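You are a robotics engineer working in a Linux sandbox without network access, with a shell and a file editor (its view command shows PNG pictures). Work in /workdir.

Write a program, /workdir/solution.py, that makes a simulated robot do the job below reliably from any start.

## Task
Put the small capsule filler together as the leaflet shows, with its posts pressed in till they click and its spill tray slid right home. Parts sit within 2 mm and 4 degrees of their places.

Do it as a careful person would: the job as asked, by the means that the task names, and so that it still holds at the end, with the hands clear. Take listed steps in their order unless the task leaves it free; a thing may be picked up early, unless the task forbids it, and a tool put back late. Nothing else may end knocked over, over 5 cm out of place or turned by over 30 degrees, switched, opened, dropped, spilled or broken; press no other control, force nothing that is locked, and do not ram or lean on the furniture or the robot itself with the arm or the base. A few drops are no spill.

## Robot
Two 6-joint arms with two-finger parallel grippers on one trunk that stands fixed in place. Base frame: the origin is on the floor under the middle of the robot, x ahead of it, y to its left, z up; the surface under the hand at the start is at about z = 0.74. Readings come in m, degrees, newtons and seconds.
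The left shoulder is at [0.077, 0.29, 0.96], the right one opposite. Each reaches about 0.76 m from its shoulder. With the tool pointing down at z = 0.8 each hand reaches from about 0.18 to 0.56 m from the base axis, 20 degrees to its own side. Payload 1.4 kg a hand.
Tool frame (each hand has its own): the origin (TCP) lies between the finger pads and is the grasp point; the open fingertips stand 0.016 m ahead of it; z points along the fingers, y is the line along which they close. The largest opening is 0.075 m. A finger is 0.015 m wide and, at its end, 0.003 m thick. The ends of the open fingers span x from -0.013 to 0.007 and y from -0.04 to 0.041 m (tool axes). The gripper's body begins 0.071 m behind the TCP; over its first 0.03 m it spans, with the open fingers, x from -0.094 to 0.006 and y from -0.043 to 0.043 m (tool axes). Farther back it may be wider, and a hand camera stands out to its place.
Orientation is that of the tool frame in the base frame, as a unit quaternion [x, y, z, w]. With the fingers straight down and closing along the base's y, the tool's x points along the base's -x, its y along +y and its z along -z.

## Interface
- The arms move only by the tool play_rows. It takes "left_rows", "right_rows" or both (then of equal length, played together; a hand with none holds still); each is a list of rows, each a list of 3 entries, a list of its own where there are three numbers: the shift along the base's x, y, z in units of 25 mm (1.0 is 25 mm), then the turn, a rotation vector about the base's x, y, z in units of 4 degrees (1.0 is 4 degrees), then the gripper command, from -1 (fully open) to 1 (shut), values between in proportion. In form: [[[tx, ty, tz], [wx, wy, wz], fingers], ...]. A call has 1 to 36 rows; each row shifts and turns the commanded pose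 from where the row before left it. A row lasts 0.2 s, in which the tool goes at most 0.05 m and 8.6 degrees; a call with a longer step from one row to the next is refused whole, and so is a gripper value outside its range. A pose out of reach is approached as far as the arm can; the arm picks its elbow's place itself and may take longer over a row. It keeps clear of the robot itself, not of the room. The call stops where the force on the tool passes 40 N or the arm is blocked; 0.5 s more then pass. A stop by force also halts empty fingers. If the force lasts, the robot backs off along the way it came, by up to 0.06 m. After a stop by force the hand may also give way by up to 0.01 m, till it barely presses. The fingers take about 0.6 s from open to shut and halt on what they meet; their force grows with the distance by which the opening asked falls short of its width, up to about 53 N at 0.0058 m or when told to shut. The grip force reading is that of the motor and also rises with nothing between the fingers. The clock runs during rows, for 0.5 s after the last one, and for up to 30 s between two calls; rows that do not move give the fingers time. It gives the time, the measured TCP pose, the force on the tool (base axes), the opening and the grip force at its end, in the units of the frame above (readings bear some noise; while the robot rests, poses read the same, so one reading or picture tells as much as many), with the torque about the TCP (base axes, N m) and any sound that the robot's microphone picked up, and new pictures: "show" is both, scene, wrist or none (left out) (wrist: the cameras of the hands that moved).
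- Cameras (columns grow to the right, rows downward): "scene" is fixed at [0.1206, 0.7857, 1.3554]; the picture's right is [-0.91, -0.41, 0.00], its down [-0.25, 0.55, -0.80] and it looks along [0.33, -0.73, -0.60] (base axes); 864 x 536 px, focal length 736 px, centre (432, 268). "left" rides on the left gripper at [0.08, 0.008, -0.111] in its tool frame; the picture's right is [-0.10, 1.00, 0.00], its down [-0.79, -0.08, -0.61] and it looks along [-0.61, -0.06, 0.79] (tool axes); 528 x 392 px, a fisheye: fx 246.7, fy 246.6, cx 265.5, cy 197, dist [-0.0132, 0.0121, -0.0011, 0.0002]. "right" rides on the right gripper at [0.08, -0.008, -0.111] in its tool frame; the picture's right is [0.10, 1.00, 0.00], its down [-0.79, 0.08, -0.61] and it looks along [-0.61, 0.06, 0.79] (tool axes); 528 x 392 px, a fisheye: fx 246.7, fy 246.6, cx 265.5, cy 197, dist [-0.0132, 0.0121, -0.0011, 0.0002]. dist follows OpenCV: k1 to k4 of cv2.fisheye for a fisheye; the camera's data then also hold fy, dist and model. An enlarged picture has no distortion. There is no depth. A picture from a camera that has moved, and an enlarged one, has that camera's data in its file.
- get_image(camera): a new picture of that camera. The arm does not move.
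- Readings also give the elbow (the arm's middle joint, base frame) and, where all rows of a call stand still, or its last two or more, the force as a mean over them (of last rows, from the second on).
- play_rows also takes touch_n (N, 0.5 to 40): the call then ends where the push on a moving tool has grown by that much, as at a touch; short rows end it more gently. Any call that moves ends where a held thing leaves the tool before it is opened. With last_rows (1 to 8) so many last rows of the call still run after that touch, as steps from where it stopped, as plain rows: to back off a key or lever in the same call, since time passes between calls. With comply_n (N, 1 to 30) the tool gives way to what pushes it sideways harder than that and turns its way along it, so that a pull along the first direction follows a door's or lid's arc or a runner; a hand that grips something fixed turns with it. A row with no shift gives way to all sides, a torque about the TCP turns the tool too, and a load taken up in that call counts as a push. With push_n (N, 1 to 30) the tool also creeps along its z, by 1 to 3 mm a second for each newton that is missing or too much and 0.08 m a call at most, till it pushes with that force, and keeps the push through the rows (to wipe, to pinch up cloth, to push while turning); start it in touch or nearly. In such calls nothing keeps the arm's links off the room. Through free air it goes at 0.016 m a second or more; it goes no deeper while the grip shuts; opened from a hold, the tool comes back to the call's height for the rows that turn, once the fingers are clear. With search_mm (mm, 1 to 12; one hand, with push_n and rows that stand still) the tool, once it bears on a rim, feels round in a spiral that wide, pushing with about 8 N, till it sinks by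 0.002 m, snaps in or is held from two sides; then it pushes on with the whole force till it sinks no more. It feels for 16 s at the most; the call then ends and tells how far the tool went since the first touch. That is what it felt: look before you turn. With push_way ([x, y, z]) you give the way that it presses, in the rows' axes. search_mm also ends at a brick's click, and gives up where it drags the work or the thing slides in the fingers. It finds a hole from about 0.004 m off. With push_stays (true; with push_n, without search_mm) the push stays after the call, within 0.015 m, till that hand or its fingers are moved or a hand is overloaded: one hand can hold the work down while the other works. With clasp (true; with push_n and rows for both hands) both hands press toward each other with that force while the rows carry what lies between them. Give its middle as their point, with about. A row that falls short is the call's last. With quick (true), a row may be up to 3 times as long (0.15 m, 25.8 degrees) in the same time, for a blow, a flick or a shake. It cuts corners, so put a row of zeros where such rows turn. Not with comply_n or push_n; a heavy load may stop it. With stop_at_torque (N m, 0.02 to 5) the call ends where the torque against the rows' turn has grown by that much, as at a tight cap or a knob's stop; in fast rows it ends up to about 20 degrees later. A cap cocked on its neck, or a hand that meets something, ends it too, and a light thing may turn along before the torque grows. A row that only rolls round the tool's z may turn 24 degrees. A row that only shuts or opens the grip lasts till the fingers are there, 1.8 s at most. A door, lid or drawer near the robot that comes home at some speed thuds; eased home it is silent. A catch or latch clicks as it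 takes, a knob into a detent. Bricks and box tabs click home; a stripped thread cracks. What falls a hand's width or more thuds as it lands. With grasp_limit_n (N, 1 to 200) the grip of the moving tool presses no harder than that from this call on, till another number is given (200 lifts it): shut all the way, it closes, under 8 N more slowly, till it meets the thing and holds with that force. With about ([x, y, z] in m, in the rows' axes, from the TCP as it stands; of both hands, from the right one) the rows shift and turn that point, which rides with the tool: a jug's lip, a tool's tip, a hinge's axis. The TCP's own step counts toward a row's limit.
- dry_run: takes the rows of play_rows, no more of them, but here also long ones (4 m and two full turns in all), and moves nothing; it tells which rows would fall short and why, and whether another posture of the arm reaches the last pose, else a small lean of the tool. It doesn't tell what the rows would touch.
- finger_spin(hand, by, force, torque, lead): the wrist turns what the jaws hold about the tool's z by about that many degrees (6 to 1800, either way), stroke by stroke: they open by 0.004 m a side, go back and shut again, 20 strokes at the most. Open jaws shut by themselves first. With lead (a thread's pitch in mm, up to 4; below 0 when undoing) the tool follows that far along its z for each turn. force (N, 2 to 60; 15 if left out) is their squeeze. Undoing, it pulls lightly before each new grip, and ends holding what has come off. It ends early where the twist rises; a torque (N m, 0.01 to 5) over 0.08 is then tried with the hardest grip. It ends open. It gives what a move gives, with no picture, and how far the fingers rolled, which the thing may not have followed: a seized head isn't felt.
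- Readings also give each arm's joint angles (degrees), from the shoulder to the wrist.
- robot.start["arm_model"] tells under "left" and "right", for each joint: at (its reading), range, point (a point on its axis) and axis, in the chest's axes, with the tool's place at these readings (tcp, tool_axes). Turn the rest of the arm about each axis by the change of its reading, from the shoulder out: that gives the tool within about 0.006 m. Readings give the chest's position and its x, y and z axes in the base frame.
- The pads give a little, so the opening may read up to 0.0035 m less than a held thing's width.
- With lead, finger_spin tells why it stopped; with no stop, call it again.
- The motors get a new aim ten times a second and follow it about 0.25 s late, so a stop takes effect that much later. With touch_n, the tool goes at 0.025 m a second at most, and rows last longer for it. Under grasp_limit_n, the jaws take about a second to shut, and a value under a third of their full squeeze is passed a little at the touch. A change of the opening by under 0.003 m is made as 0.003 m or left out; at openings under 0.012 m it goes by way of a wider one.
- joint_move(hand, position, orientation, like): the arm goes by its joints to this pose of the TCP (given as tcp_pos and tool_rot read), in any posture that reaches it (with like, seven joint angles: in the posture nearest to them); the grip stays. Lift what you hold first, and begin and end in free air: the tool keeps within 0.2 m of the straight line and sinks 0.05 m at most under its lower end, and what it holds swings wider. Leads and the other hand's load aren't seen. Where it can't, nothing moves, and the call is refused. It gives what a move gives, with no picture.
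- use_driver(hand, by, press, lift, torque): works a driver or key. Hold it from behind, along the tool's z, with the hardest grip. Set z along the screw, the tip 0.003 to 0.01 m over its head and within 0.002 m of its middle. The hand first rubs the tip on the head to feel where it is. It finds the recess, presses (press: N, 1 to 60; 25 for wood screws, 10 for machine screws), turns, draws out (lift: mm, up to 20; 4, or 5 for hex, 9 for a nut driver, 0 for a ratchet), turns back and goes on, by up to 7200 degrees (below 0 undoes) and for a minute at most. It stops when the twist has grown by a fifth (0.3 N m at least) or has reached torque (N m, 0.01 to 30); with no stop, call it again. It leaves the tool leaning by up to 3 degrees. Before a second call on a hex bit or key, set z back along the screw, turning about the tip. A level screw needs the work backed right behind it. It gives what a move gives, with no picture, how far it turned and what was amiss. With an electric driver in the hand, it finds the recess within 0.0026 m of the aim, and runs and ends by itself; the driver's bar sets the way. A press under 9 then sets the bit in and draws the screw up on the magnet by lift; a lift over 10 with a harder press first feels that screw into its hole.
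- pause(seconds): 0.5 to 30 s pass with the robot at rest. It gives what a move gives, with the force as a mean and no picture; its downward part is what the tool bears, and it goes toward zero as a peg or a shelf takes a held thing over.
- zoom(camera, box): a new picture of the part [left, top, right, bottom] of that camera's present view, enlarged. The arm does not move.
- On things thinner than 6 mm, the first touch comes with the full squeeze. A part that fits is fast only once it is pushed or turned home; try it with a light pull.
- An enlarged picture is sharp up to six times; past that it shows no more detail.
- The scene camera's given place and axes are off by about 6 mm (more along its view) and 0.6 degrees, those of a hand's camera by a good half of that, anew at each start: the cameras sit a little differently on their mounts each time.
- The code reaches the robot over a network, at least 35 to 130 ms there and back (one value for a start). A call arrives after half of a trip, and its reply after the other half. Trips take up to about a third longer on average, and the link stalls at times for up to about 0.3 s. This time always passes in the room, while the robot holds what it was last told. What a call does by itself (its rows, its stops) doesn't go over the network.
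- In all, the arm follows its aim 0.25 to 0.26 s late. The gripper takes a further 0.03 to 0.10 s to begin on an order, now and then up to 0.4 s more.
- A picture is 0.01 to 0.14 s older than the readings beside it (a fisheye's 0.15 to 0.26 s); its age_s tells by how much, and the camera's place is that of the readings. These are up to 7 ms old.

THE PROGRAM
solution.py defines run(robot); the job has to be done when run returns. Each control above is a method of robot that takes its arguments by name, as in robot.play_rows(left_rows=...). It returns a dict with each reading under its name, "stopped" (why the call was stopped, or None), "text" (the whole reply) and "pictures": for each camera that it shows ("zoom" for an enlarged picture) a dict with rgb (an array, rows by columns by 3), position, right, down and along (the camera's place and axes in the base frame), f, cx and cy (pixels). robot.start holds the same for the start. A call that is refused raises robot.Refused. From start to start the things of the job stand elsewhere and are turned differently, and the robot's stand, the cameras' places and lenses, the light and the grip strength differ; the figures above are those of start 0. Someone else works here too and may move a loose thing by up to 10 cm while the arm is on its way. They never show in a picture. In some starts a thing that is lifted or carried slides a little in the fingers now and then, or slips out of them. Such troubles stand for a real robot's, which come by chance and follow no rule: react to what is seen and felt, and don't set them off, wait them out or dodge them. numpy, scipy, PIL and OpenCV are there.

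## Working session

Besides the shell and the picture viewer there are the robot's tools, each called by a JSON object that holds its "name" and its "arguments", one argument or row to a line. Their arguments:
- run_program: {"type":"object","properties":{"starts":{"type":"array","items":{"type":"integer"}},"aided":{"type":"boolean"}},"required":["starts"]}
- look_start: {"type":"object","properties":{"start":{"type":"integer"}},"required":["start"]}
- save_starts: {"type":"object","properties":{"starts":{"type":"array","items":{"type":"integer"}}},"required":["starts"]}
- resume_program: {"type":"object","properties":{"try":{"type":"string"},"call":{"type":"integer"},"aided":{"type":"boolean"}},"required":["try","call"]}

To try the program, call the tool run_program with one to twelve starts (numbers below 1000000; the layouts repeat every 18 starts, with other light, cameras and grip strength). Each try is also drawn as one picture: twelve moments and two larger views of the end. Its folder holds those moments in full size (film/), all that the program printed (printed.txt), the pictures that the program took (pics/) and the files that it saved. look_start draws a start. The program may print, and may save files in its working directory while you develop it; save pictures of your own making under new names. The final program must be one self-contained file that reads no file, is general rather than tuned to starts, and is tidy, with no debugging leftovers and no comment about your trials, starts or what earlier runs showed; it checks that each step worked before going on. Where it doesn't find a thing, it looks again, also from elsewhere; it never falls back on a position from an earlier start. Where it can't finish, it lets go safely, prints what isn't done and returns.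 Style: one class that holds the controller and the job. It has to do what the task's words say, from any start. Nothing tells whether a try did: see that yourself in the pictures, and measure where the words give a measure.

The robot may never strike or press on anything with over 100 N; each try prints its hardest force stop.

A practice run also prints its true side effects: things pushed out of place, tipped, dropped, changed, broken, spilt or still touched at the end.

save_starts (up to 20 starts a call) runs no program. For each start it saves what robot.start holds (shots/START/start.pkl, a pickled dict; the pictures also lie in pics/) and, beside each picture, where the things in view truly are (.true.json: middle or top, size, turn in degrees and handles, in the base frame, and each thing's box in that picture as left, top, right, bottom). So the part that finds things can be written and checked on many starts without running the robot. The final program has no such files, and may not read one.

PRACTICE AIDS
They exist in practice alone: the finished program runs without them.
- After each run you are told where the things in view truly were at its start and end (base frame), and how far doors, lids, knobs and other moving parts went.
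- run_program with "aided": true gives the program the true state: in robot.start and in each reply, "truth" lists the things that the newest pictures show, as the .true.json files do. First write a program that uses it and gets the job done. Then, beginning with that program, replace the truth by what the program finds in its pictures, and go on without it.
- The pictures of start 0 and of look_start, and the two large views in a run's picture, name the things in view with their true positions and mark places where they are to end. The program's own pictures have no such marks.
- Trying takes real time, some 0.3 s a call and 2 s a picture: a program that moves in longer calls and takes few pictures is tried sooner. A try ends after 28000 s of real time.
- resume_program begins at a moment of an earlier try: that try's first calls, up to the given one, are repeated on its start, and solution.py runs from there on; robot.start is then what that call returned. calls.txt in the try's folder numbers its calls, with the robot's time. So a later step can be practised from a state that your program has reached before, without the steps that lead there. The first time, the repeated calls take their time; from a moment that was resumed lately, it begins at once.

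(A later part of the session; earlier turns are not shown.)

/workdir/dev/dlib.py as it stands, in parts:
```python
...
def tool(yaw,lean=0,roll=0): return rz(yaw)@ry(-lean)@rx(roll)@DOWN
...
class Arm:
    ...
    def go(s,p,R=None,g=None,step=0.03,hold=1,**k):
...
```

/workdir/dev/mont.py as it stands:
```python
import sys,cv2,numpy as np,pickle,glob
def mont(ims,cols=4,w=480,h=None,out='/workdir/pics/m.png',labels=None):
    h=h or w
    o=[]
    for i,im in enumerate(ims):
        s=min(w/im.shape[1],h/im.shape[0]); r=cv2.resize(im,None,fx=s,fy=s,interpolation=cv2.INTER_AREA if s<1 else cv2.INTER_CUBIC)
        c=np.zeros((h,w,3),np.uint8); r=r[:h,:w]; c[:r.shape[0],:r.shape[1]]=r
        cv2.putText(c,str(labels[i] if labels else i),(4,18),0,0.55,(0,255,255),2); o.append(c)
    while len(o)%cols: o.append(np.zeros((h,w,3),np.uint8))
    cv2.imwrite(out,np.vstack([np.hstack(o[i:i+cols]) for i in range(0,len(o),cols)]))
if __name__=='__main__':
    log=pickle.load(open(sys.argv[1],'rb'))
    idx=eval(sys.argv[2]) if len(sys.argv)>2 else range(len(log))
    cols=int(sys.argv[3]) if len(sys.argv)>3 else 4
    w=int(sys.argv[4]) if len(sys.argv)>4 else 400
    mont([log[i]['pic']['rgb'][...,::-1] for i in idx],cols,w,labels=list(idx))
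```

View /workdir/pics/m.png

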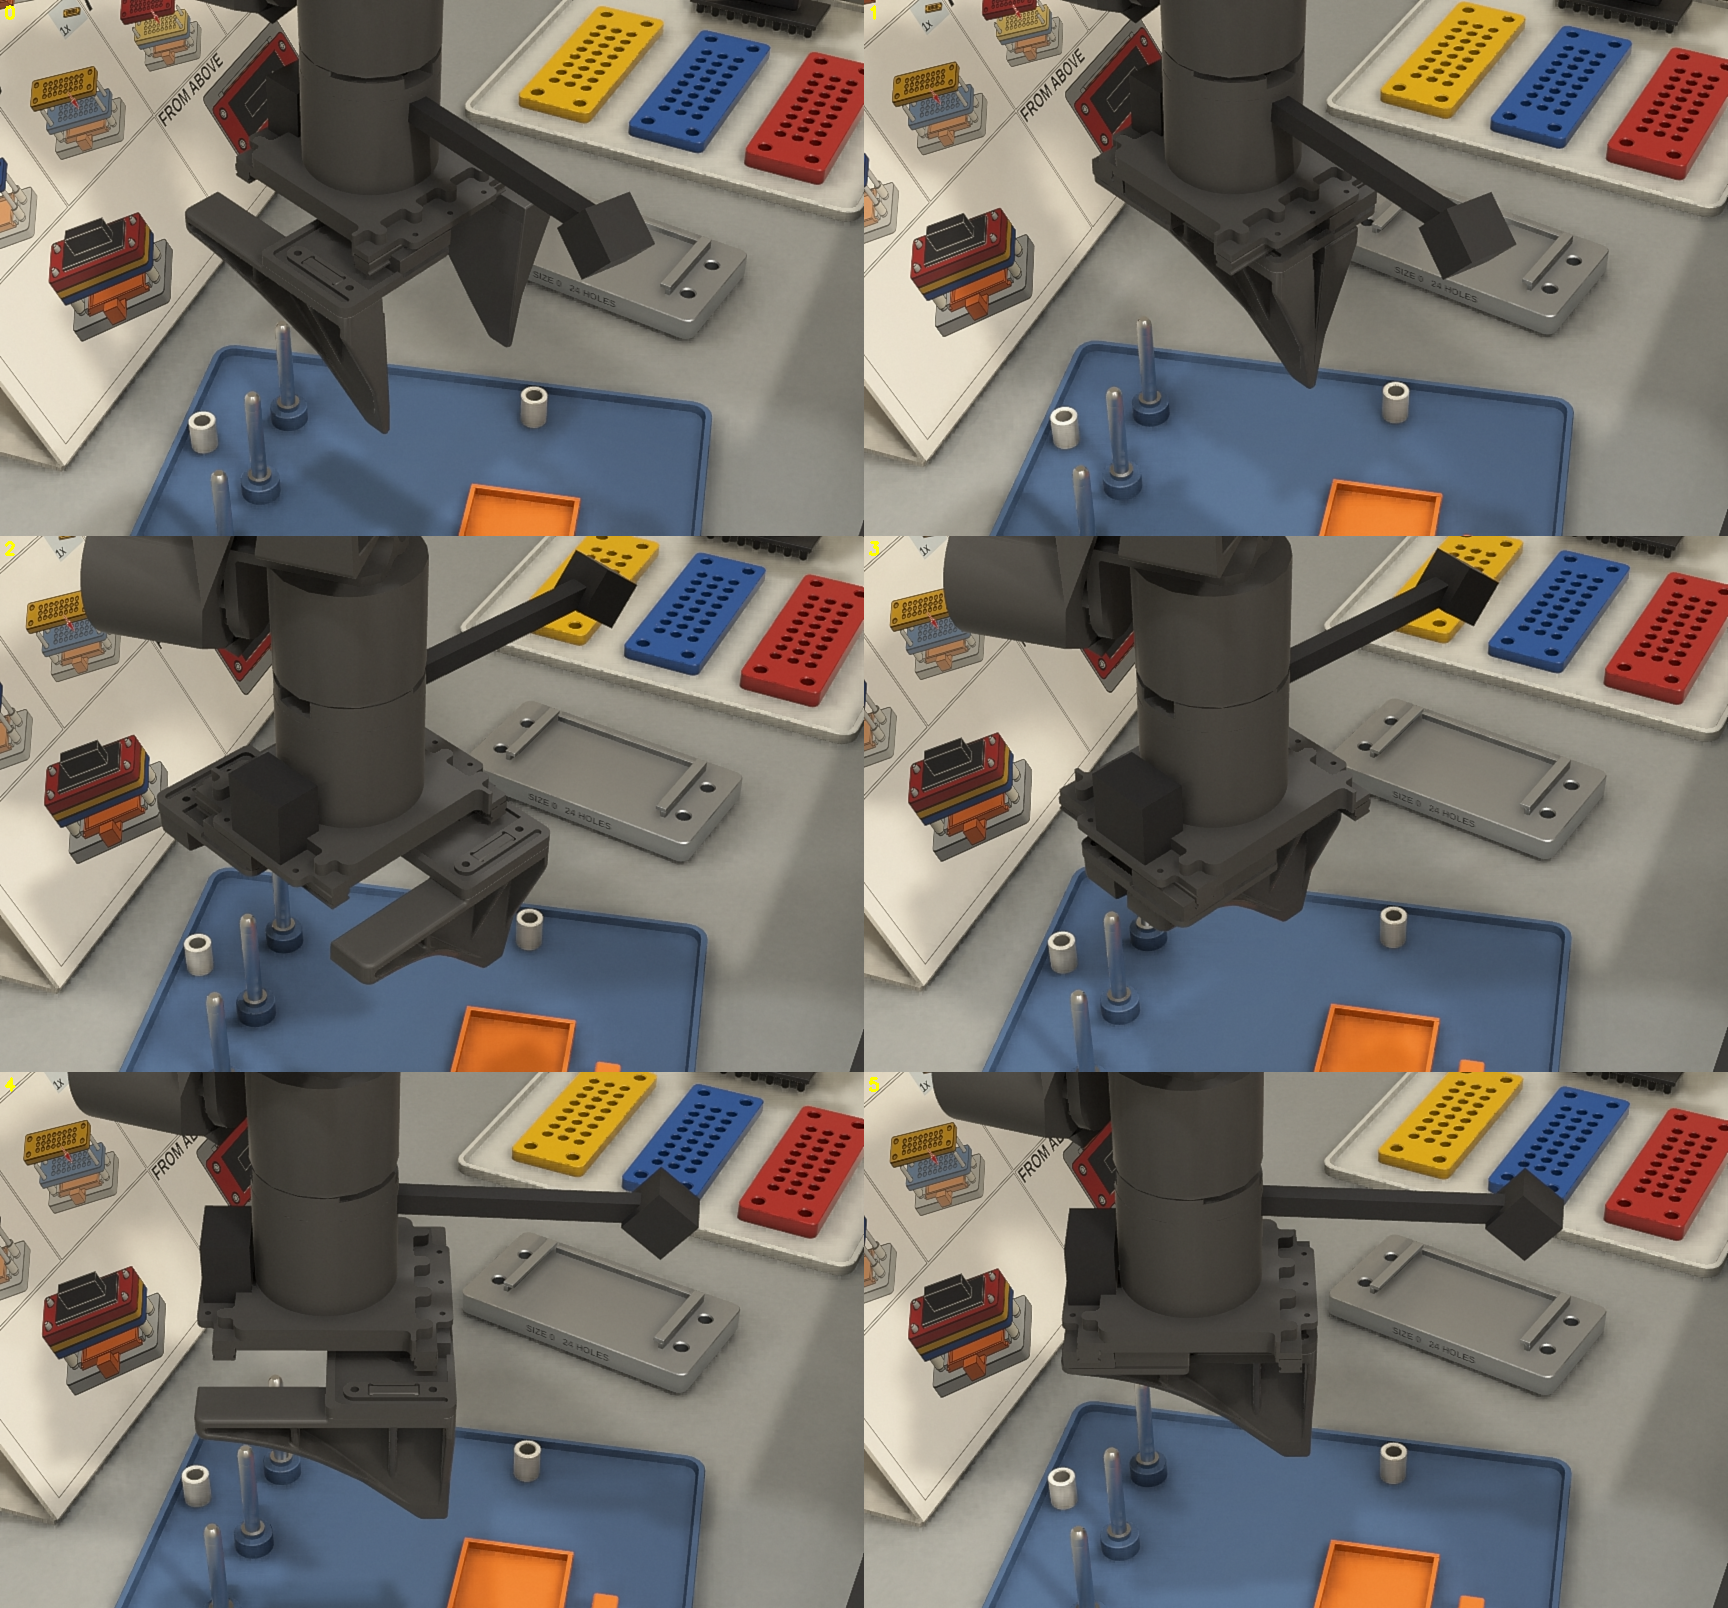

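View /workdir/pics/m2.png

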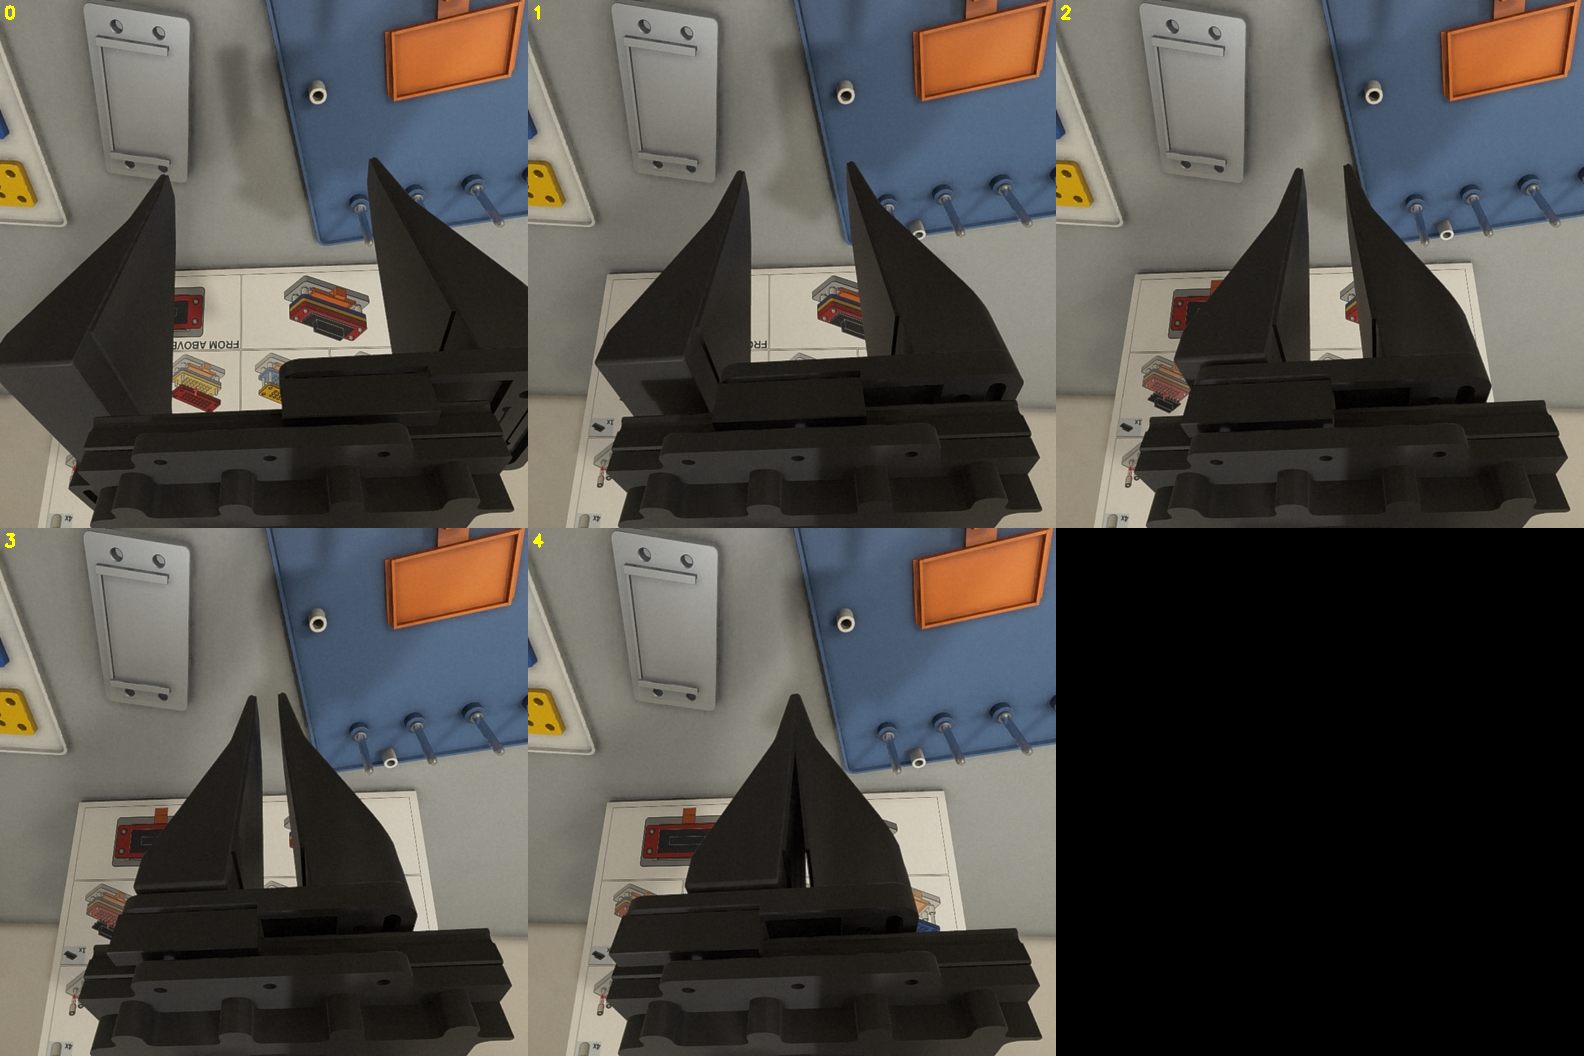

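```bash
cd /workdir; cat > solution.py <<'E'
import sys; sys.path.insert(0,'/workdir/dev')
from dlib import *
import time
def run(robot):
    L=Arm(robot,'left');R=Arm(robot,'right')
    L.go([0.3,0.3,0.98],tool(0))
    R.go([0.38,-0.07,0.85],tool(35),1)
    R.go([0.38,-0.07,0.757],None)
    for i in range(12):
        R.go(R.p+[0,0.011,0],step=0.005,hold=0); print(R.pos,R.r['right_wrist_force'])
    R.go(R.p+[0,-0.04,0.0])
    R.go(R.p+[0,-0.01,0.1])
    R.go([0.46,0.0,0.85]);R.go([0.43,-0.02,0.757])
    for i in range(8):
        R.go(R.p+[0,0.011,0],step=0.005,hold=0); print(R.pos,R.r['right_wrist_force'])
    R.go(R.p+[0,-0.04,0.0])
    R.go(R.p+[0,-0.01,0.1])
E
```

```text
(no output)
```

{"name": "run_program", "arguments": {
  "starts": [0],
  "aided": true
}}

```text
start 0: the program ran to its end; ended at 38 s after 29 calls; force stops 0; side effects: none; picture: runs/007_start0/film.png
truly, at the start (base frame, m): filler base middle [0.363, 0.0, 0.751], turned 171.0 degrees; spill tray middle [0.31, 0.252, 0.753], turned -77.0 degrees; spacer middle [0.505, 0.239, 0.753], turned -165.0 degrees; spacer middle [0.457, 0.407, 0.753], turned -67.0 degrees; spacer middle [0.362, 0.369, 0.753], turned 67.0 degrees; spacer middle [0.352, 0.151, 0.753], turned -156.0 degrees; narrow body plate middle [0.366, -0.209, 0.748], turned -93.0 degrees; narrow middle plate middle [0.448, -0.214, 0.748], turned -93.0 degrees; narrow capping plate middle [0.285, -0.205, 0.75], turned -93.0 degrees; narrow tamper middle [0.359, -0.333, 0.761], turned -3.0 degrees; guide post middle [0.436, 0.367, 0.777], turned -77.0 degrees; guide post middle [0.448, 0.313, 0.777], turned -77.0 degrees; guide post middle [0.461, 0.258, 0.777], turned -77.0 degrees; guide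 post middle [0.473, 0.203, 0.777], turned -77.0 degrees; post tray middle [0.372, 0.266, 0.747], turned -77.0 degrees; plate tray middle [0.364, -0.245, 0.744], turned -93.0 degrees
truly, at the end (base frame, m): filler base middle [0.353, 0.056, 0.751], turned -157.0 degrees; spill tray middle [0.31, 0.252, 0.753], turned -77.0 degrees; spacer middle [0.505, 0.239, 0.753], turned -165.0 degrees; spacer middle [0.457, 0.407, 0.753], turned -67.0 degrees; spacer middle [0.362, 0.369, 0.753], turned 67.0 degrees; spacer middle [0.352, 0.151, 0.753], turned -156.0 degrees; narrow body plate middle [0.366, -0.209, 0.748], turned -93.0 degrees; narrow middle plate middle [0.448, -0.214, 0.748], turned -93.0 degrees; narrow capping plate middle [0.285, -0.205, 0.75], turned -93.0 degrees; narrow tamper middle [0.359, -0.333, 0.761], turned -3.0 degrees; guide post middle [0.436, 0.367, 0.777], turned -77.0 degrees; guide post middle [0.448, 0.313, 0.777], turned -77.0 degrees; guide post middle [0.461, 0.258, 0.777], turned -77.0 degrees; guide post middle [0.473, 0.203, 0.777], turned -77.0 degrees; post tray middle [0.372, 0.266, 0.747], turned -77.0 degrees; plate tray middle [0.364, -0.245, 0.744], turned -93.0 degrees
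[ 0.3829 -0.0602  0.7611] [-5.3, -3.9, 1.3]
[ 0.3821 -0.0514  0.76  ] [-2.3, -3.3, 0.1]
[ 0.3821 -0.05    0.7605] [-3.4, -6.5, 1.2]
[ 0.3822 -0.0439  0.7628] [-2.7, -7.0, 2.5]
[ 0.3821 -0.0378  0.7646] [-3.4, -8.1, 3.6]
[ 0.3819 -0.0307  0.7668] [-3.4, -8.2, 2.8]
[ 0.3822 -0.0234  0.7684] [-4.4, -9.9, 3.5]
[ 0.3825 -0.0144  0.7699] [-7.3, -12.6, 4.1]
[ 0.3826 -0.0069  0.771 ] [-3.0, -10.1, 4.2]
[0.3838 0.0027 0.7711] [-3.4, -10.0, 5.6]
[0.3847 0.0135 0.7716] [-2.3, -9.6, 5.4]
[0.3863 0.0277 0.7716] [-5.6, -14.0, 5.2]
[ 0.3991 -0.0039  0.7642] [-5.1, -5.6, 1.4]
[0.3985 0.006  0.7638] [-6.8, -6.2, 0.5]
[0.3996 0.0179 0.7636] [-7.9, -7.9, 0.9]
[0.3996 0.0236 0.7633] [-7.5, -9.1, 1.2]
[0.3993 0.0251 0.7637] [-5.6, -9.3, 1.1]
[0.3995 0.034  0.7666] [-6.0, -10.3, 3.4]
[0.3998 0.039  0.7659] [0.8, -4.1, 3.1]
[0.4016 0.0409 0.7686] [3.2, -2.6, 3.4]
```

```bash
cd /workdir; cat > dev/kin.py <<'E'
import sys; sys.path.insert(0,'/workdir/dev')
from dlib import *
def T4(R,t): M=np.eye(4);M[:3,:3]=R;M[:3,3]=t;return M
IDX=[0,1,3,4,5,6]
class Kin:
    def __init__(s,start,h):
        m=start['arm_model'][h]; c=np.array(start['chest position'])
        s.q0=np.radians(np.array(m['at'])[IDX]); s.pt=np.array(m['point'])[IDX]+c; s.ax=np.array(m['axis'])[IDX]; s.ax/=np.linalg.norm(s.ax,axis=1)[:,None]
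        R=np.array(m['tool_axes']).T; u,_,v=np.linalg.svd(R); s.T0=T4(u@v,np.array(m['tcp'])+c); s.rng=np.radians(np.array(m['range'])[IDX])
    def fk(s,q):
        M=np.eye(4); A=[];P=[]
        for i in range(6):
            A.append(M[:3,:3]@s.ax[i]);P.append(M[:3,:3]@s.pt[i]+M[:3,3])
            R=Rot.from_rotvec(s.ax[i]*(q[i]-s.q0[i])).as_matrix(); M=M@T4(R,s.pt[i]-R@s.pt[i])
        M=M@s.T0; A=np.array(A);P=np.array(P)
        return M,np.vstack([np.cross(A,M[:3,3]-P).T,A.T])
    def ik(s,T,q):
        q=q.copy()
        for i in range(30):
            M,J=s.fk(q); e=np.r_[T[:3,3]-M[:3,3],Rot.from_matrix(T[:3,:3]@M[:3,:3].T).as_rotvec()]
            q+=np.linalg.solve(J.T@J+1e-6*np.eye(6),J.T@e)
            if np.abs(e).max()<1e-7:break
        return q
if __name__=='__main__':
    np.set_printoptions(precision=2,suppress=True,linewidth=200)
    st=pickle.load(open('/workdir/shots/0/start.pkl','rb')); K=Kin(st,'right')
    for e in pickle.load(open('/workdir/runs/004_start0/right.pkl','rb'))[:18]:
        r=e['r'];q=np.radians(np.array(r['right_joint angles'])[IDX]); M,J=K.fk(q)
        qc=K.ik(T4(e['cmd'][1],e['cmd'][0]),q)
        print((M[:3,3]-r['right_tcp_pos'])*1000,Rot.from_matrix(M[:3,:3]@Rot.from_quat(r['right_tool_rot']).as_matrix().T).as_rotvec(degrees=True),'cmd-q',np.degrees(qc-q),'tau',J.T@np.r_[r['right_mean force'],r['right_wrist_torque']])
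E
python3 dev/kin.py
```

```text
[-0.32 -0.08  0.16] [-0.06  0.09 -0.11] cmd-q [-0.14  0.62 -0.24 -0.47 -0.51 -0.13] tau [ 0.1   0.57  1.6   1.14 -0.03  0.05]
[ 0.42 -0.1   0.29] [ 0.06 -0.08 -0.11] cmd-q [-0.14  0.7   0.74 -0.54 -0.51 -0.13] tau [ 0.02 -0.61 -0.45 -0.01  0.01  0.06]
[-0.27  0.1  -0.44] [-0.12  0.08  0.09] cmd-q [-0.19  0.9  -0.34  0.04 -0.61  0.02] tau [ 0.13  0.34  1.44  1.23 -0.01  0.02]
[ 0.2  -0.33  0.24] [ 0.03 -0.08  0.02] cmd-q [ 0.07 -0.7   0.88 -0.58 -0.31 -0.72] tau [-0.15 -0.41 -1.22 -0.86  0.08  0.01]
[-0.02  0.33 -0.22] [-0.03 -0.08  0.07] cmd-q [ 0.37 -0.73  0.22  0.11 -0.11 -0.22] tau [-0.21 -0.5  -1.75 -1.27  0.13 -0.12]
[0.1  0.11 0.07] [ 0.05 -0.06  0.04] cmd-q [ 0.24 -0.63  0.44 -0.21 -0.   -0.45] tau [ 0.06 -0.27 -1.54 -1.16  0.   -0.15]
[0.17 0.02 0.2 ] [-0.05 -0.06  0.03] cmd-q [ 0.38 -0.88  0.73 -0.65 -0.   -0.51] tau [-0.01 -0.28 -1.34 -0.95  0.02 -0.14]
[0.4  0.08 0.11] [-0.02 -0.05 -0.06] cmd-q [-0.13  0.57 -0.58  0.51 -0.11  0.48] tau [ 0.11  0.6   1.77  1.19 -0.11  0.11]
[ 0.34  0.26 -0.17] [ 0.08 -0.01  0.05] cmd-q [-0.24  0.12 -0.44  0.53 -0.21  0.27] tau [ 0.16  0.65  1.4   0.84 -0.   -0.08]
[-0.19  0.09 -0.35] [-0.04 -0.08  0.02] cmd-q [-0.43 -0.97  0.42 -0.15 -0.31  0.17] tau [-0.01 -0.42 -1.63 -1.16 -0.04  0.16]
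[ 0.1   0.12 -0.07] [-0.05  0.04  0.06] cmd-q [-0.29 -0.82  0.4  -0.18 -0.3   0.32] tau [ 0.08 -0.37 -1.66 -1.17 -0.08  0.15]
[-0.25  0.14  0.1 ] [-0.01 -0.07  0.02] cmd-q [ 0.16  0.72 -0.94  0.63 -0.11 -0.73] tau [-0.08  0.44  1.39  0.97  0.05 -0.03]
[-0.2  -0.16  0.05] [-0.01 -0.07 -0.05] cmd-q [ 0.09 -0.66  0.23 -0.02  0.16  0.11] tau [-0.28 -0.3  -1.14 -0.76  0.12 -0.01]
[ 0.2  -0.17  0.4 ] [0.01 0.01 0.04] cmd-q [-0.41  3.54 -5.2   3.61 -0.68 -0.66] tau [ 0.22  0.73  1.66  1.36  0.06 -0.  ]
[-0.01 -0.03 -0.12] [ 0.08  0.07 -0.11] cmd-q [-0.24  0.52 -2.26  1.83  0.29 -0.24] tau [ 0.12 -0.98 -2.32 -1.98 -0.11  0.08]
[-0.2  -0.56 -0.22] [-0.12  0.01 -0.01] cmd-q [-0.14 -0.1  -1.53  1.83  0.29 -0.04] tau [-0.22 -0.32 -1.43 -1.03  0.05  0.01]
[-0.27 -0.14 -0.04] [ 0.04 -0.05  0.09] cmd-q [-0.23  2.37 -3.75  2.88  0.09 -0.03] tau [-0.11  0.44  1.47  1.08  0.05 -0.1 ]
[0.1  0.36 0.1 ] [0.04 0.04 0.04] cmd-q [-0.35  0.41 -1.73  1.62 -0.31 -0.54] tau [ 0.03 -0.43 -1.58 -1.17  0.    0.04]
```

```bash
cd /workdir; cat > dev/vis.py <<'E'
from types import SimpleNamespace as Record

import cv2
import numpy as np
from scipy.spatial import ConvexHull
from scipy.spatial.transform import Rotation

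MM = 0.001
DEG = np.pi / 180
UP = np.array([0.0, 0.0, 1.0])


def turn(vector):
    return cv2.Rodrigues(np.asarray(vector, float))[0]


def turn_vector(matrix):
    return Rotation.from_matrix(matrix).as_rotvec()


def pose(place=(0, 0, 0), axes=None):
    result = np.eye(4)
    result[:3, 3] = place
    if axes is not None:
        result[:3, :3] = axes
    return result


def flat_pose(x, y, z, yaw=0.0):
    return pose((x, y, z), turn(UP * yaw))


def inverse(frame):
    return pose(-frame[:3, :3].T @ frame[:3, 3], frame[:3, :3].T)


def carry(frame, points):
    return np.asarray(points) @ frame[:3, :3].T + frame[:3, 3]


def nudge(frame, step):
    """Shift a frame by step[:3] and turn it about its own origin by step[3:]."""
    return pose(frame[:3, 3] + step[:3], turn(step[3:]) @ frame[:3, :3])


def difference(frame, origin):
    """The step that nudges origin onto frame."""
    return np.r_[frame[:3, 3] - origin[:3, 3], turn_vector(frame[:3, :3] @ origin[:3, :3].T)]


def heading(frame):
    return np.arctan2(frame[1, 0], frame[0, 0])


def wrap(angle, period=2 * np.pi):
    return (angle + period / 2) % period - period / 2


def unit(vectors):
    return vectors / np.maximum(np.linalg.norm(vectors, axis=-1, keepdims=True), 1e-12)


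# ---- shapes (mm)

def line(a, b, step=2.5):
    a, b = np.array(a, float), np.array(b, float)
    count = max(1, round(np.linalg.norm(b - a) / step))
    return np.c_[a + (np.arange(count)[:, None] + 0.5) / count * (b - a), np.tile(unit(b - a), (count, 1))]


def path(corners, step=2.5):
    return np.vstack([line(a, b, step) for a, b in zip(corners, corners[1:])])


def ring(x, y, z, radius, count=16, arc=(0, 360)):
    angle = (arc[0] + (np.arange(count) + 0.5) / count * (arc[1] - arc[0])) * DEG
    c, s = np.cos(angle), np.sin(angle)
    return np.c_[x + radius * c, y + radius * s, z + 0 * c, -s, c, 0 * c]


def outline(half_x, half_y, z, radius=0.0, y=0.0, step=2.5):
    a, b = half_x - radius, half_y - radius
    edges = [line((-a, y + s * half_y, z), (a, y + s * half_y, z), step) for s in (1, -1)]
    edges += [line((s * half_x, y - b, z), (s * half_x, y + b, z), step) for s in (1, -1)]
    if radius > 2:
        for k, (sx, sy) in enumerate(((1, 1), (-1, 1), (-1, -1), (1, -1))):
            edges.append(ring(sx * a, y + sy * b, z, radius, 3, (90 * k, 90 * k + 90)))
    return np.vstack(edges)


def mirrored(edges):
    return np.vstack([edges, edges * [-1, 1, 1, -1, 1, 1]])


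def hull(points):
    planes = np.unique(ConvexHull(np.array(points, float) * MM).equations.round(7), axis=0)
    return planes


def block(xs, ys, zs):
    return hull([(x, y, z) for x in xs for y in ys for z in zs])


def prism(edges, z0, z1):
    return hull([(x, y, z) for x, y in edges[:, :2] for z in (z0, z1)])


def shape(edges, solids=(), rods=()):
    edges = np.vstack(edges) * [MM, MM, MM, 1, 1, 1]
    return Record(edges=edges, solids=list(solids), rods=list(rods))


def hidden(points, eye, solids, margin):
    """Which points lie behind or in any of the convex solids, grown by margin."""
    result = np.zeros(len(points), bool)
    for planes in solids:
        at_point = points @ planes[:, :3].T + planes[:, 3] - margin
        at_eye = planes[:, :3] @ eye + planes[:, 3] - margin
        slope = at_eye - at_point
        cut = -at_point / np.where(np.abs(slope) < 1e-12, 1e-12, slope)
        enter = np.where(slope < 0, cut, 0).max(1).clip(0)
        leave = np.where(slope >= 0, cut, 1).min(1).clip(None, 1)
        result |= enter < leave
    return result


def edges_seen(part, frame, view, blockers=(), margin=1.5 * MM):
    """The edge points and directions of a part that the view shows, in the part's own frame."""
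    eye = carry(inverse(frame), view.camera[:3, 3])
    edges = [part.edges]
    for x, y, z0, z1, radius in part.rods:
        offset = eye[:2] / MM - (x, y)
        spread = np.arccos(min(1.0, radius / np.linalg.norm(offset)))
        for angle in np.arctan2(offset[1], offset[0]) + np.array([spread, -spread]):
            px, py = x + radius * np.cos(angle), y + radius * np.sin(angle)
            edges.append(line((px, py, z0), (px, py, z1), 1.5) * [MM, MM, MM, 1, 1, 1])
    edges = np.vstack(edges)
    edges = edges[~hidden(edges[:, :3], eye, part.solids, -0.15 * MM)]
    for other, other_frame in blockers:
        into = inverse(other_frame)
        edges = edges[~hidden(carry(into @ frame, edges[:, :3]), carry(into, view.camera[:3, 3]), other.solids, margin)]
    return edges


def project(view, points):
    local = carry(inverse(view.camera), points)
    return view.f * local[..., :2] / np.maximum(local[..., 2:], 1e-3) + view.centre


def rays(view, pixels):
    pixels = np.asarray(pixels, float)
    flat = (pixels - view.centre) / view.f
    return np.concatenate([flat, np.ones_like(flat[..., :1])], -1) @ view.camera[:3, :3].T


def on_plane(view, pixels, z):
    way = rays(view, pixels)
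    return view.camera[:3, 3] + way * ((z - view.camera[2, 3]) / np.minimum(way[..., 2:], -1e-3))


def inside(view, pixels, border=3):
    height, width = view.rgb.shape[:2]
    return (pixels > border).all(-1) & (pixels < (width - 1 - border, height - 1 - border)).all(-1)


def make_view(picture, camera=None):
    if camera is None:
        axes = np.array([picture["right"], picture["down"], picture["along"]]).T
        camera = pose(picture["position"], Rotation.from_matrix(axes).as_matrix())
    rgb = picture["rgb"]
    tone = cv2.GaussianBlur(np.log(rgb.astype(np.float32) + 25), (0, 0), 0.9)
    grain = float(np.median(np.linalg.norm(tone[:, 2:] - tone[:, :-2], axis=2)))
    return Record(rgb=rgb, tone=tone, grain=max(grain, 0.004), f=picture["f"], camera=camera, maps={},
                  centre=np.array([picture["cx"], picture["cy"]]) - 0.5)


def in_picture(view, frame, edges):
    """Pixels, edge normals, and how a nudge of the frame moves each edge along its normal."""
    world = carry(frame, edges[:, :3])
    local = carry(inverse(view.camera), world)
    depth = np.maximum(local[:, 2:], 1e-3)
    flat = local[:, :2] / depth
    way = edges[:, 3:] @ frame[:3, :3].T @ view.camera[:3, :3]
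    tangent = unit(way[:, :2] - flat * way[:, 2:])
    normal = np.c_[-tangent[:, 1], tangent[:, 0]]
    pull = (np.c_[normal, -(normal * flat).sum(1)] * view.f / depth) @ view.camera[:3, :3].T
    return view.f * flat + view.centre, normal, np.c_[pull, np.cross(world - frame[:3, 3], pull)]


def edge_peaks(view, pixels, normals, span):
    """Offsets and strengths (0 to 1) of the picture's edges across each model edge."""
    offsets = np.arange(-span - 2, span + 2.1, 1.0)
    along = np.c_[normals[:, 1], -normals[:, 0]]
    profile = 0
    for slide in (-1.5, 0, 1.5):
        spots = ((pixels + slide * along)[:, None] + offsets[:, None] * normals[:, None]).astype(np.float32)
        profile = profile + cv2.remap(view.tone, spots[..., 0], spots[..., 1], cv2.INTER_LINEAR,
                                      borderMode=cv2.BORDER_REPLICATE) / 3
    slope = np.linalg.norm(profile[:, 2:] - profile[:, :-2], axis=2)
    before, middle, after = slope[:, :-2], slope[:, 1:-1], slope[:, 2:]
    places = offsets[2:-2] + 0.5 * ((before - after) / np.minimum(before - 2 * middle + after, -1e-9)).clip(-1, 1)
    strength = middle ** 2 / (middle ** 2 + (3 * view.grain + 0.02) ** 2) * (middle / (middle + 0.1) + 1) / 2
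    return places, strength * ((middle >= before) & (middle > after))


def refine(views, part, frame, prior, blockers=(), blur=2.0, about=None):
    """Fit a part's edges to the views. prior is the covariance of the frame about `about`.

    Returns the frame, the share of its edges that were found, and the information matrix of the fit."""
    about = frame if about is None else about
    prior_weight = np.linalg.inv(prior)
    seen = [edges_seen(part, frame, view, blockers) for view in views]
    result = Record(frame=frame, score=0.0, count=0, info=np.zeros((6, 6)))
    for width in (blur, 0.7 * blur, 0.45 * blur, 0.3 * blur, 0.2, 0.15):
        normal_matrix, gradient, found, count = np.zeros((6, 6)), np.zeros(6), 0.0, 0
        data = []
        for view, edges in zip(views, seen):
            pixels, normals, jacobian = in_picture(view, frame, edges)
            keep = inside(view, pixels)
            if keep.sum() < 6:
                continue
            sigma = max(0.7, max(width, 0.15) * MM * np.median(np.linalg.norm(jacobian[keep, :3], axis=1)))
            data.append((jacobian[keep], sigma) + edge_peaks(view, pixels[keep], normals[keep], int(3 * sigma + 2)))
        if not data:
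            return result
        step, offset = np.zeros(6), difference(frame, about)
        for _ in range(4):
            normal_matrix, gradient, found, count = np.zeros((6, 6)), np.zeros(6), 0.0, 0
            for jacobian, sigma, places, strength in data:
                belief = strength * np.exp(-0.5 * ((places - (jacobian @ step)[:, None]) / sigma) ** 2)
                total = belief.sum(1)
                weight = total / (total + 0.15) / (2 * sigma) ** 2
                target = (belief * places).sum(1) / (total + 1e-12)
                normal_matrix += jacobian.T @ (jacobian * weight[:, None])
                gradient += jacobian.T @ (weight * target)
                found += belief.max(1).sum()
                count += len(total)
            step = np.linalg.solve(normal_matrix + prior_weight, gradient - prior_weight @ offset)
        frame = nudge(frame, step)
        result = Record(frame=frame, score=found / count, count=count, info=normal_matrix)
    return result


def edge_map(view, blur):
    """How near each pixel lies to an edge, for eight edge directions. blur is in pixels."""
    if "thin" not in view.maps:
        dx, dy = (cv2.Sobel(view.tone, cv2.CV_32F, *order) / 4 for order in ((1, 0), (0, 1)))
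        xx, yy, xy = (cv2.GaussianBlur((a * b).sum(2), (0, 0), 0.7) for a, b in ((dx, dx), (dy, dy), (dx, dy)))
        angle = 0.5 * np.arctan2(2 * xy, xx - yy)
        power = np.sqrt((xx - yy) ** 2 + 4 * xy ** 2)
        columns, rows = np.meshgrid(*(np.arange(n, dtype=np.float32) for n in power.shape[::-1]))
        sides = [cv2.remap(power, columns + s * np.cos(angle), rows + s * np.sin(angle), cv2.INTER_LINEAR) for s in (1, -1)]
        view.maps["thin"] = angle, power / (power + (3 * view.grain + 0.02) ** 2) * (power >= np.maximum(*sides))
    blur = max(1.0, round(2 * blur) / 2)
    if blur not in view.maps:
        angle, strength = view.maps["thin"]
        layers = []
        for k in range(8):
            layer = (strength * np.cos(angle - k * np.pi / 8) ** 16).astype(np.float32)
            layer = cv2.GaussianBlur(layer, (0, 0), blur) * (2.5 * blur)
            layer = np.minimum(layer, 1)
            layers.append(layer - cv2.blur(layer, (int(10 * blur) | 1,) * 2))
        view.maps[blur] = np.array(layers)
    return view.maps[blur]


def rate(view, part, frame, shifts, blur, blockers=(), most=220):
    """How well the part's edges suit the view for each shift of the frame. blur is in mm."""
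    edges = edges_seen(part, frame, view, blockers)
    edges = edges[::max(1, len(edges) // most)]
    if len(edges) < 6:
        return np.zeros(len(shifts))
    _, normals, jacobian = in_picture(view, frame, edges)
    layers = edge_map(view, blur * MM * np.median(np.linalg.norm(jacobian[:, :3], axis=1)))
    layer = np.round(np.arctan2(normals[:, 1], normals[:, 0]) / (np.pi / 8)).astype(int) % 8
    pixels = project(view, carry(frame, edges[:, :3])[None] + shifts[:, None])
    keep = inside(view, pixels)
    pixels = np.where(keep[..., None], pixels + 0.5, 0).astype(int)
    return (layers[layer, pixels[..., 1], pixels[..., 0]] * keep).sum(1) / np.maximum(keep.sum(1), 0.6 * len(edges))


def spread(shift, lift, tilt, yaw):
    """A covariance from deviations in mm and degrees."""
    return np.diag(np.square([shift * MM, shift * MM, lift * MM, tilt * DEG, tilt * DEG, yaw * DEG]))


def search(view, part, frame, reach, yaws, prior, blockers=(), blur=1.5, tries=3):
    """Try level shifts within reach (mm) at each of the yaws (degrees), then refine the best."""
    steps = np.arange(-reach, reach + 0.1, min(1.3 * blur, max(reach, 0.1))) * MM
    shifts = np.array([(x, y, 0) for x in steps for y in steps])
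    guesses = []
    for yaw in yaws:
        turned = nudge(frame, np.r_[0, 0, 0, UP * yaw * DEG])
        scores = rate(view, part, turned, shifts, blur, blockers)
        for _ in range(tries):
            best = scores.argmax()
            guesses.append((scores[best], nudge(turned, np.r_[shifts[best], 0, 0, 0])))
            scores = np.where(np.linalg.norm(shifts - shifts[best], axis=1) < 3 * blur * MM, -1, scores)
    guesses.sort(key=lambda guess: -guess[0])
    return max((refine([view], part, guess, prior, blockers, blur) for _, guess in guesses[:tries]), key=lambda fit: fit.score)
E
cat > dev/models.py <<'E'
from vis import *
HOLES=[(sx*62,sy*16) for sx in (1,-1) for sy in (1,-1)]
def base_shape(hx=76,hy=40,top=16,rad=6,hole=5,lip_in=48,lip_out=54.5,y0=-24,y1=31.3,rail=22,stop0=28.6,stop=20,stopx=47.5,bev=0.4,px=62,py=16):
    e=[outline(hx-bev,hy-bev,top-bev*0.5,rad),outline(hx-bev,hy-bev,bev,rad)]
    e+=[ring(np.sign(x)*px,np.sign(y)*py,top,hole,20) for x,y in HOLES]
    e+=[mirrored(path([(lip_in,y0,rail),(lip_out,y0,rail),(lip_out,y1,rail),(lip_in,y1,rail),(lip_in,y0,rail)]))]
    e+=[mirrored(line((lip_out,y0,top),(lip_out,y1,top)))]
    e+=[line((-stopx,y,z),(stopx,y,z)) for y in (stop0,y1) for z in (top,stop)]
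    sol=[prism(outline(hx-bev,hy-bev,0,rad),bev,top-bev*.5),block((-stopx,stopx),(stop0,y1),(top-1,stop))]
    sol+=[block((s*lip_in,s*lip_out),(y0,y1),(rail-2.5,rail)) for s in (1,-1)]+[block((s*51,s*lip_out),(y0,y1),(top-1,rail)) for s in (1,-1)]
    return shape(e,sol)
def plate_shape(top=9,hx=73,hy=27,rad=5,post=5.2,cap=4.4,bev=0.3,px=62,py=16,pitch=12):
    e=[outline(hx-bev,hy-bev,top-bev*.5,rad),outline(hx-bev,hy-bev,bev,rad)]
    e+=[ring(np.sign(x)*px,np.sign(y)*py,top,post,16) for x,y in HOLES]+[ring(pitch*(i-3.5),pitch*(j-1),top,cap,8) for i in range(8) for j in range(3)]
    return shape(e,[prism(outline(hx-bev,hy-bev,0,rad),bev,top-bev*.5)])
def spill_shape(fx=50,hy=28,ft=2.5,wx=46.5,wt=2.5,top=9,floor=2.5,tx=11,tt=2.5,k0=-42,k1=-54,kx=11,kt=18,cy=4,cx=3,kb=0.5):
    e=[outline(wx,hy,top),outline(wx-wt,hy-wt,top),outline(wx-wt,hy-wt,floor)]
    for z in (0,ft): e+=[mirrored(path([(wx,-hy,z),(fx,-hy,z),(fx,hy-cy,z),(fx-cx,hy,z)]))]
    e+=[line((-wx,hy,0),(wx,hy,0)),mirrored(line((tx,-hy,0),(wx,-hy,0))),mirrored(line((wx,-hy,ft),(wx,hy,ft)))]
    e+=[mirrored(line((tx,-hy,z),(tx,k0,z))) for z in (0,tt)]
    e+=[outline(kx-kb,(k0-k1)/2-kb,z,1,(k0+k1)/2,1.5) for z in (kb,kt-kb)]
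    e+=[mirrored(line((kx-kb,y,tt),(kx-kb,y,kt-1),1.5)) for y in (k0-kb,k1+kb)]
    sol=[hull([(s*x,y,z) for s in (1,-1) for x,y in ((fx,-hy),(fx,hy-cy),(fx-cx,hy)) for z in (0,min(ft,floor))]),block((-tx,tx),(k0,-hy+1),(0,tt)),block((-kx+kb,kx-kb),(k1+kb,k0-kb),(kb,kt-kb))]
    sol+=[block((-wx,wx),(s*hy,s*(hy-wt)),(1,top)) for s in (1,-1)]+[block((s*wx,s*(wx-wt)),(-hy,hy),(1,top)) for s in (1,-1)]
    return shape(e,sol)
def tamper_shape(hx=49,hy=19,z0=12,z1=16,gx=30,gy=7,top=34,b=0.7):
    e=[outline(hx,hy,z) for z in (z0,z1)]+[outline(gx-b,gy-b,top-b,2),outline(gx,gy,z1,2)]
    return shape(e,[block((-hx,hx),(-hy,hy),(z0,z1)),block((-gx+b,gx-b),(-gy+b,gy-b),(z1-1,top-b))])
def spacer_shape(r=7,top=18,bore=4.9,b=0.0):
    return shape([ring(0,0,top,r-b,24),ring(0,0,top,bore,20),ring(0,0,0,r,24)],[prism(ring(0,0,0,r/np.cos(np.pi/24)-0.05,24),0,top)],[(0,0,0,top,r)])
def draw(view,part,frame,blockers=(),im=None,col=(0,255,0),scale=1):
    if im is None: im=cv2.resize(view.rgb[...,::-1].copy(),None,fx=scale,fy=scale,interpolation=cv2.INTER_CUBIC)
    e=edges_seen(part,frame,view,blockers)
    if len(e)==0: return im
    p,n,_=in_picture(view,frame,e); p=(p+.5)*scale-.5
    for a,b in zip(p,n):
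        if np.abs(a).max()>5000: continue
        t=np.array([b[1],-b[0]])*1.5
        cv2.line(im,tuple(((a-t)*16).round().astype(int).tolist()),tuple(((a+t)*16).round().astype(int).tolist()),col,1,cv2.LINE_AA,4)
    return im
E
cat > dev/geo1.py <<'E'
import sys; sys.path.insert(0,'/workdir/dev')
from models import *
import pickle,time
from mont import mont
parts={'filler base':(base_shape(),(0,0,-.011)),'spill tray':(spill_shape(),(0,.013,-.009)),'narrow body plate':(plate_shape(),(0,0,-.0045)),'narrow tamper':(tamper_shape(),(0,0,-.017)),'spacer':(spacer_shape(),(0,0,-.009))}
name=sys.argv[1]; ims=[]
for s in (10,12,13,8):
    S={e['truth']['name']:e for e in pickle.load(open(f'/workdir/runs/005_start{s}/scene.pkl','rb'))}
    e=S[name];t=e['truth'];v=make_view(e['pic']); part,off=parts[name]
    F=flat_pose(*t['centre'],t['yaw']*DEG)@pose(off)
    t0=time.time();fit=search(v,part,F,25,[-1,0,1],spread(20,10,0.6,3),blur=1.2)
    print(s,round(fit.score,2),fit.count,np.round(difference(fit.frame,F)/[MM,MM,MM,DEG,DEG,DEG],1),time.time()-t0)
    ims.append(draw(v,part,fit.frame))
mont(ims,2,864,536)
E
python3 dev/geo1.py 'filler base'; cp pics/m.png pics/m2.png; python3 dev/geo1.py 'spill tray'
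```

```text
10 0.63 541 [-1.9  6.   5.6 -0.   0.5  0.2] 0.5717415809631348
12 0.4 551 [ 0.2 16.6  8.5  0.6  0.6  0.8] 0.5059151649475098
13 0.18 523 [-15.    5.7   2.9  -0.9  -0.    1.1] 0.5764384269714355
8 0.55 542 [-8.8  0.6  2.3  0.1 -0.3 -0.1] 0.5204665660858154
10 0.52 508 [-1.   6.7  8.6  0.9  0.5 -0.5] 0.5212795734405518
12 0.54 473 [ 0.3 -8.4 -5.5 -0.4  0.6 -0.6] 0.5993828773498535
13 0.51 454 [  3.5  -8.4 -20.1   0.9  -0.1   1. ] 0.5469121932983398
8 0.5 518 [-5.9  0.2  2.3  1.2  0.5 -0.4] 0.5335721969604492
```

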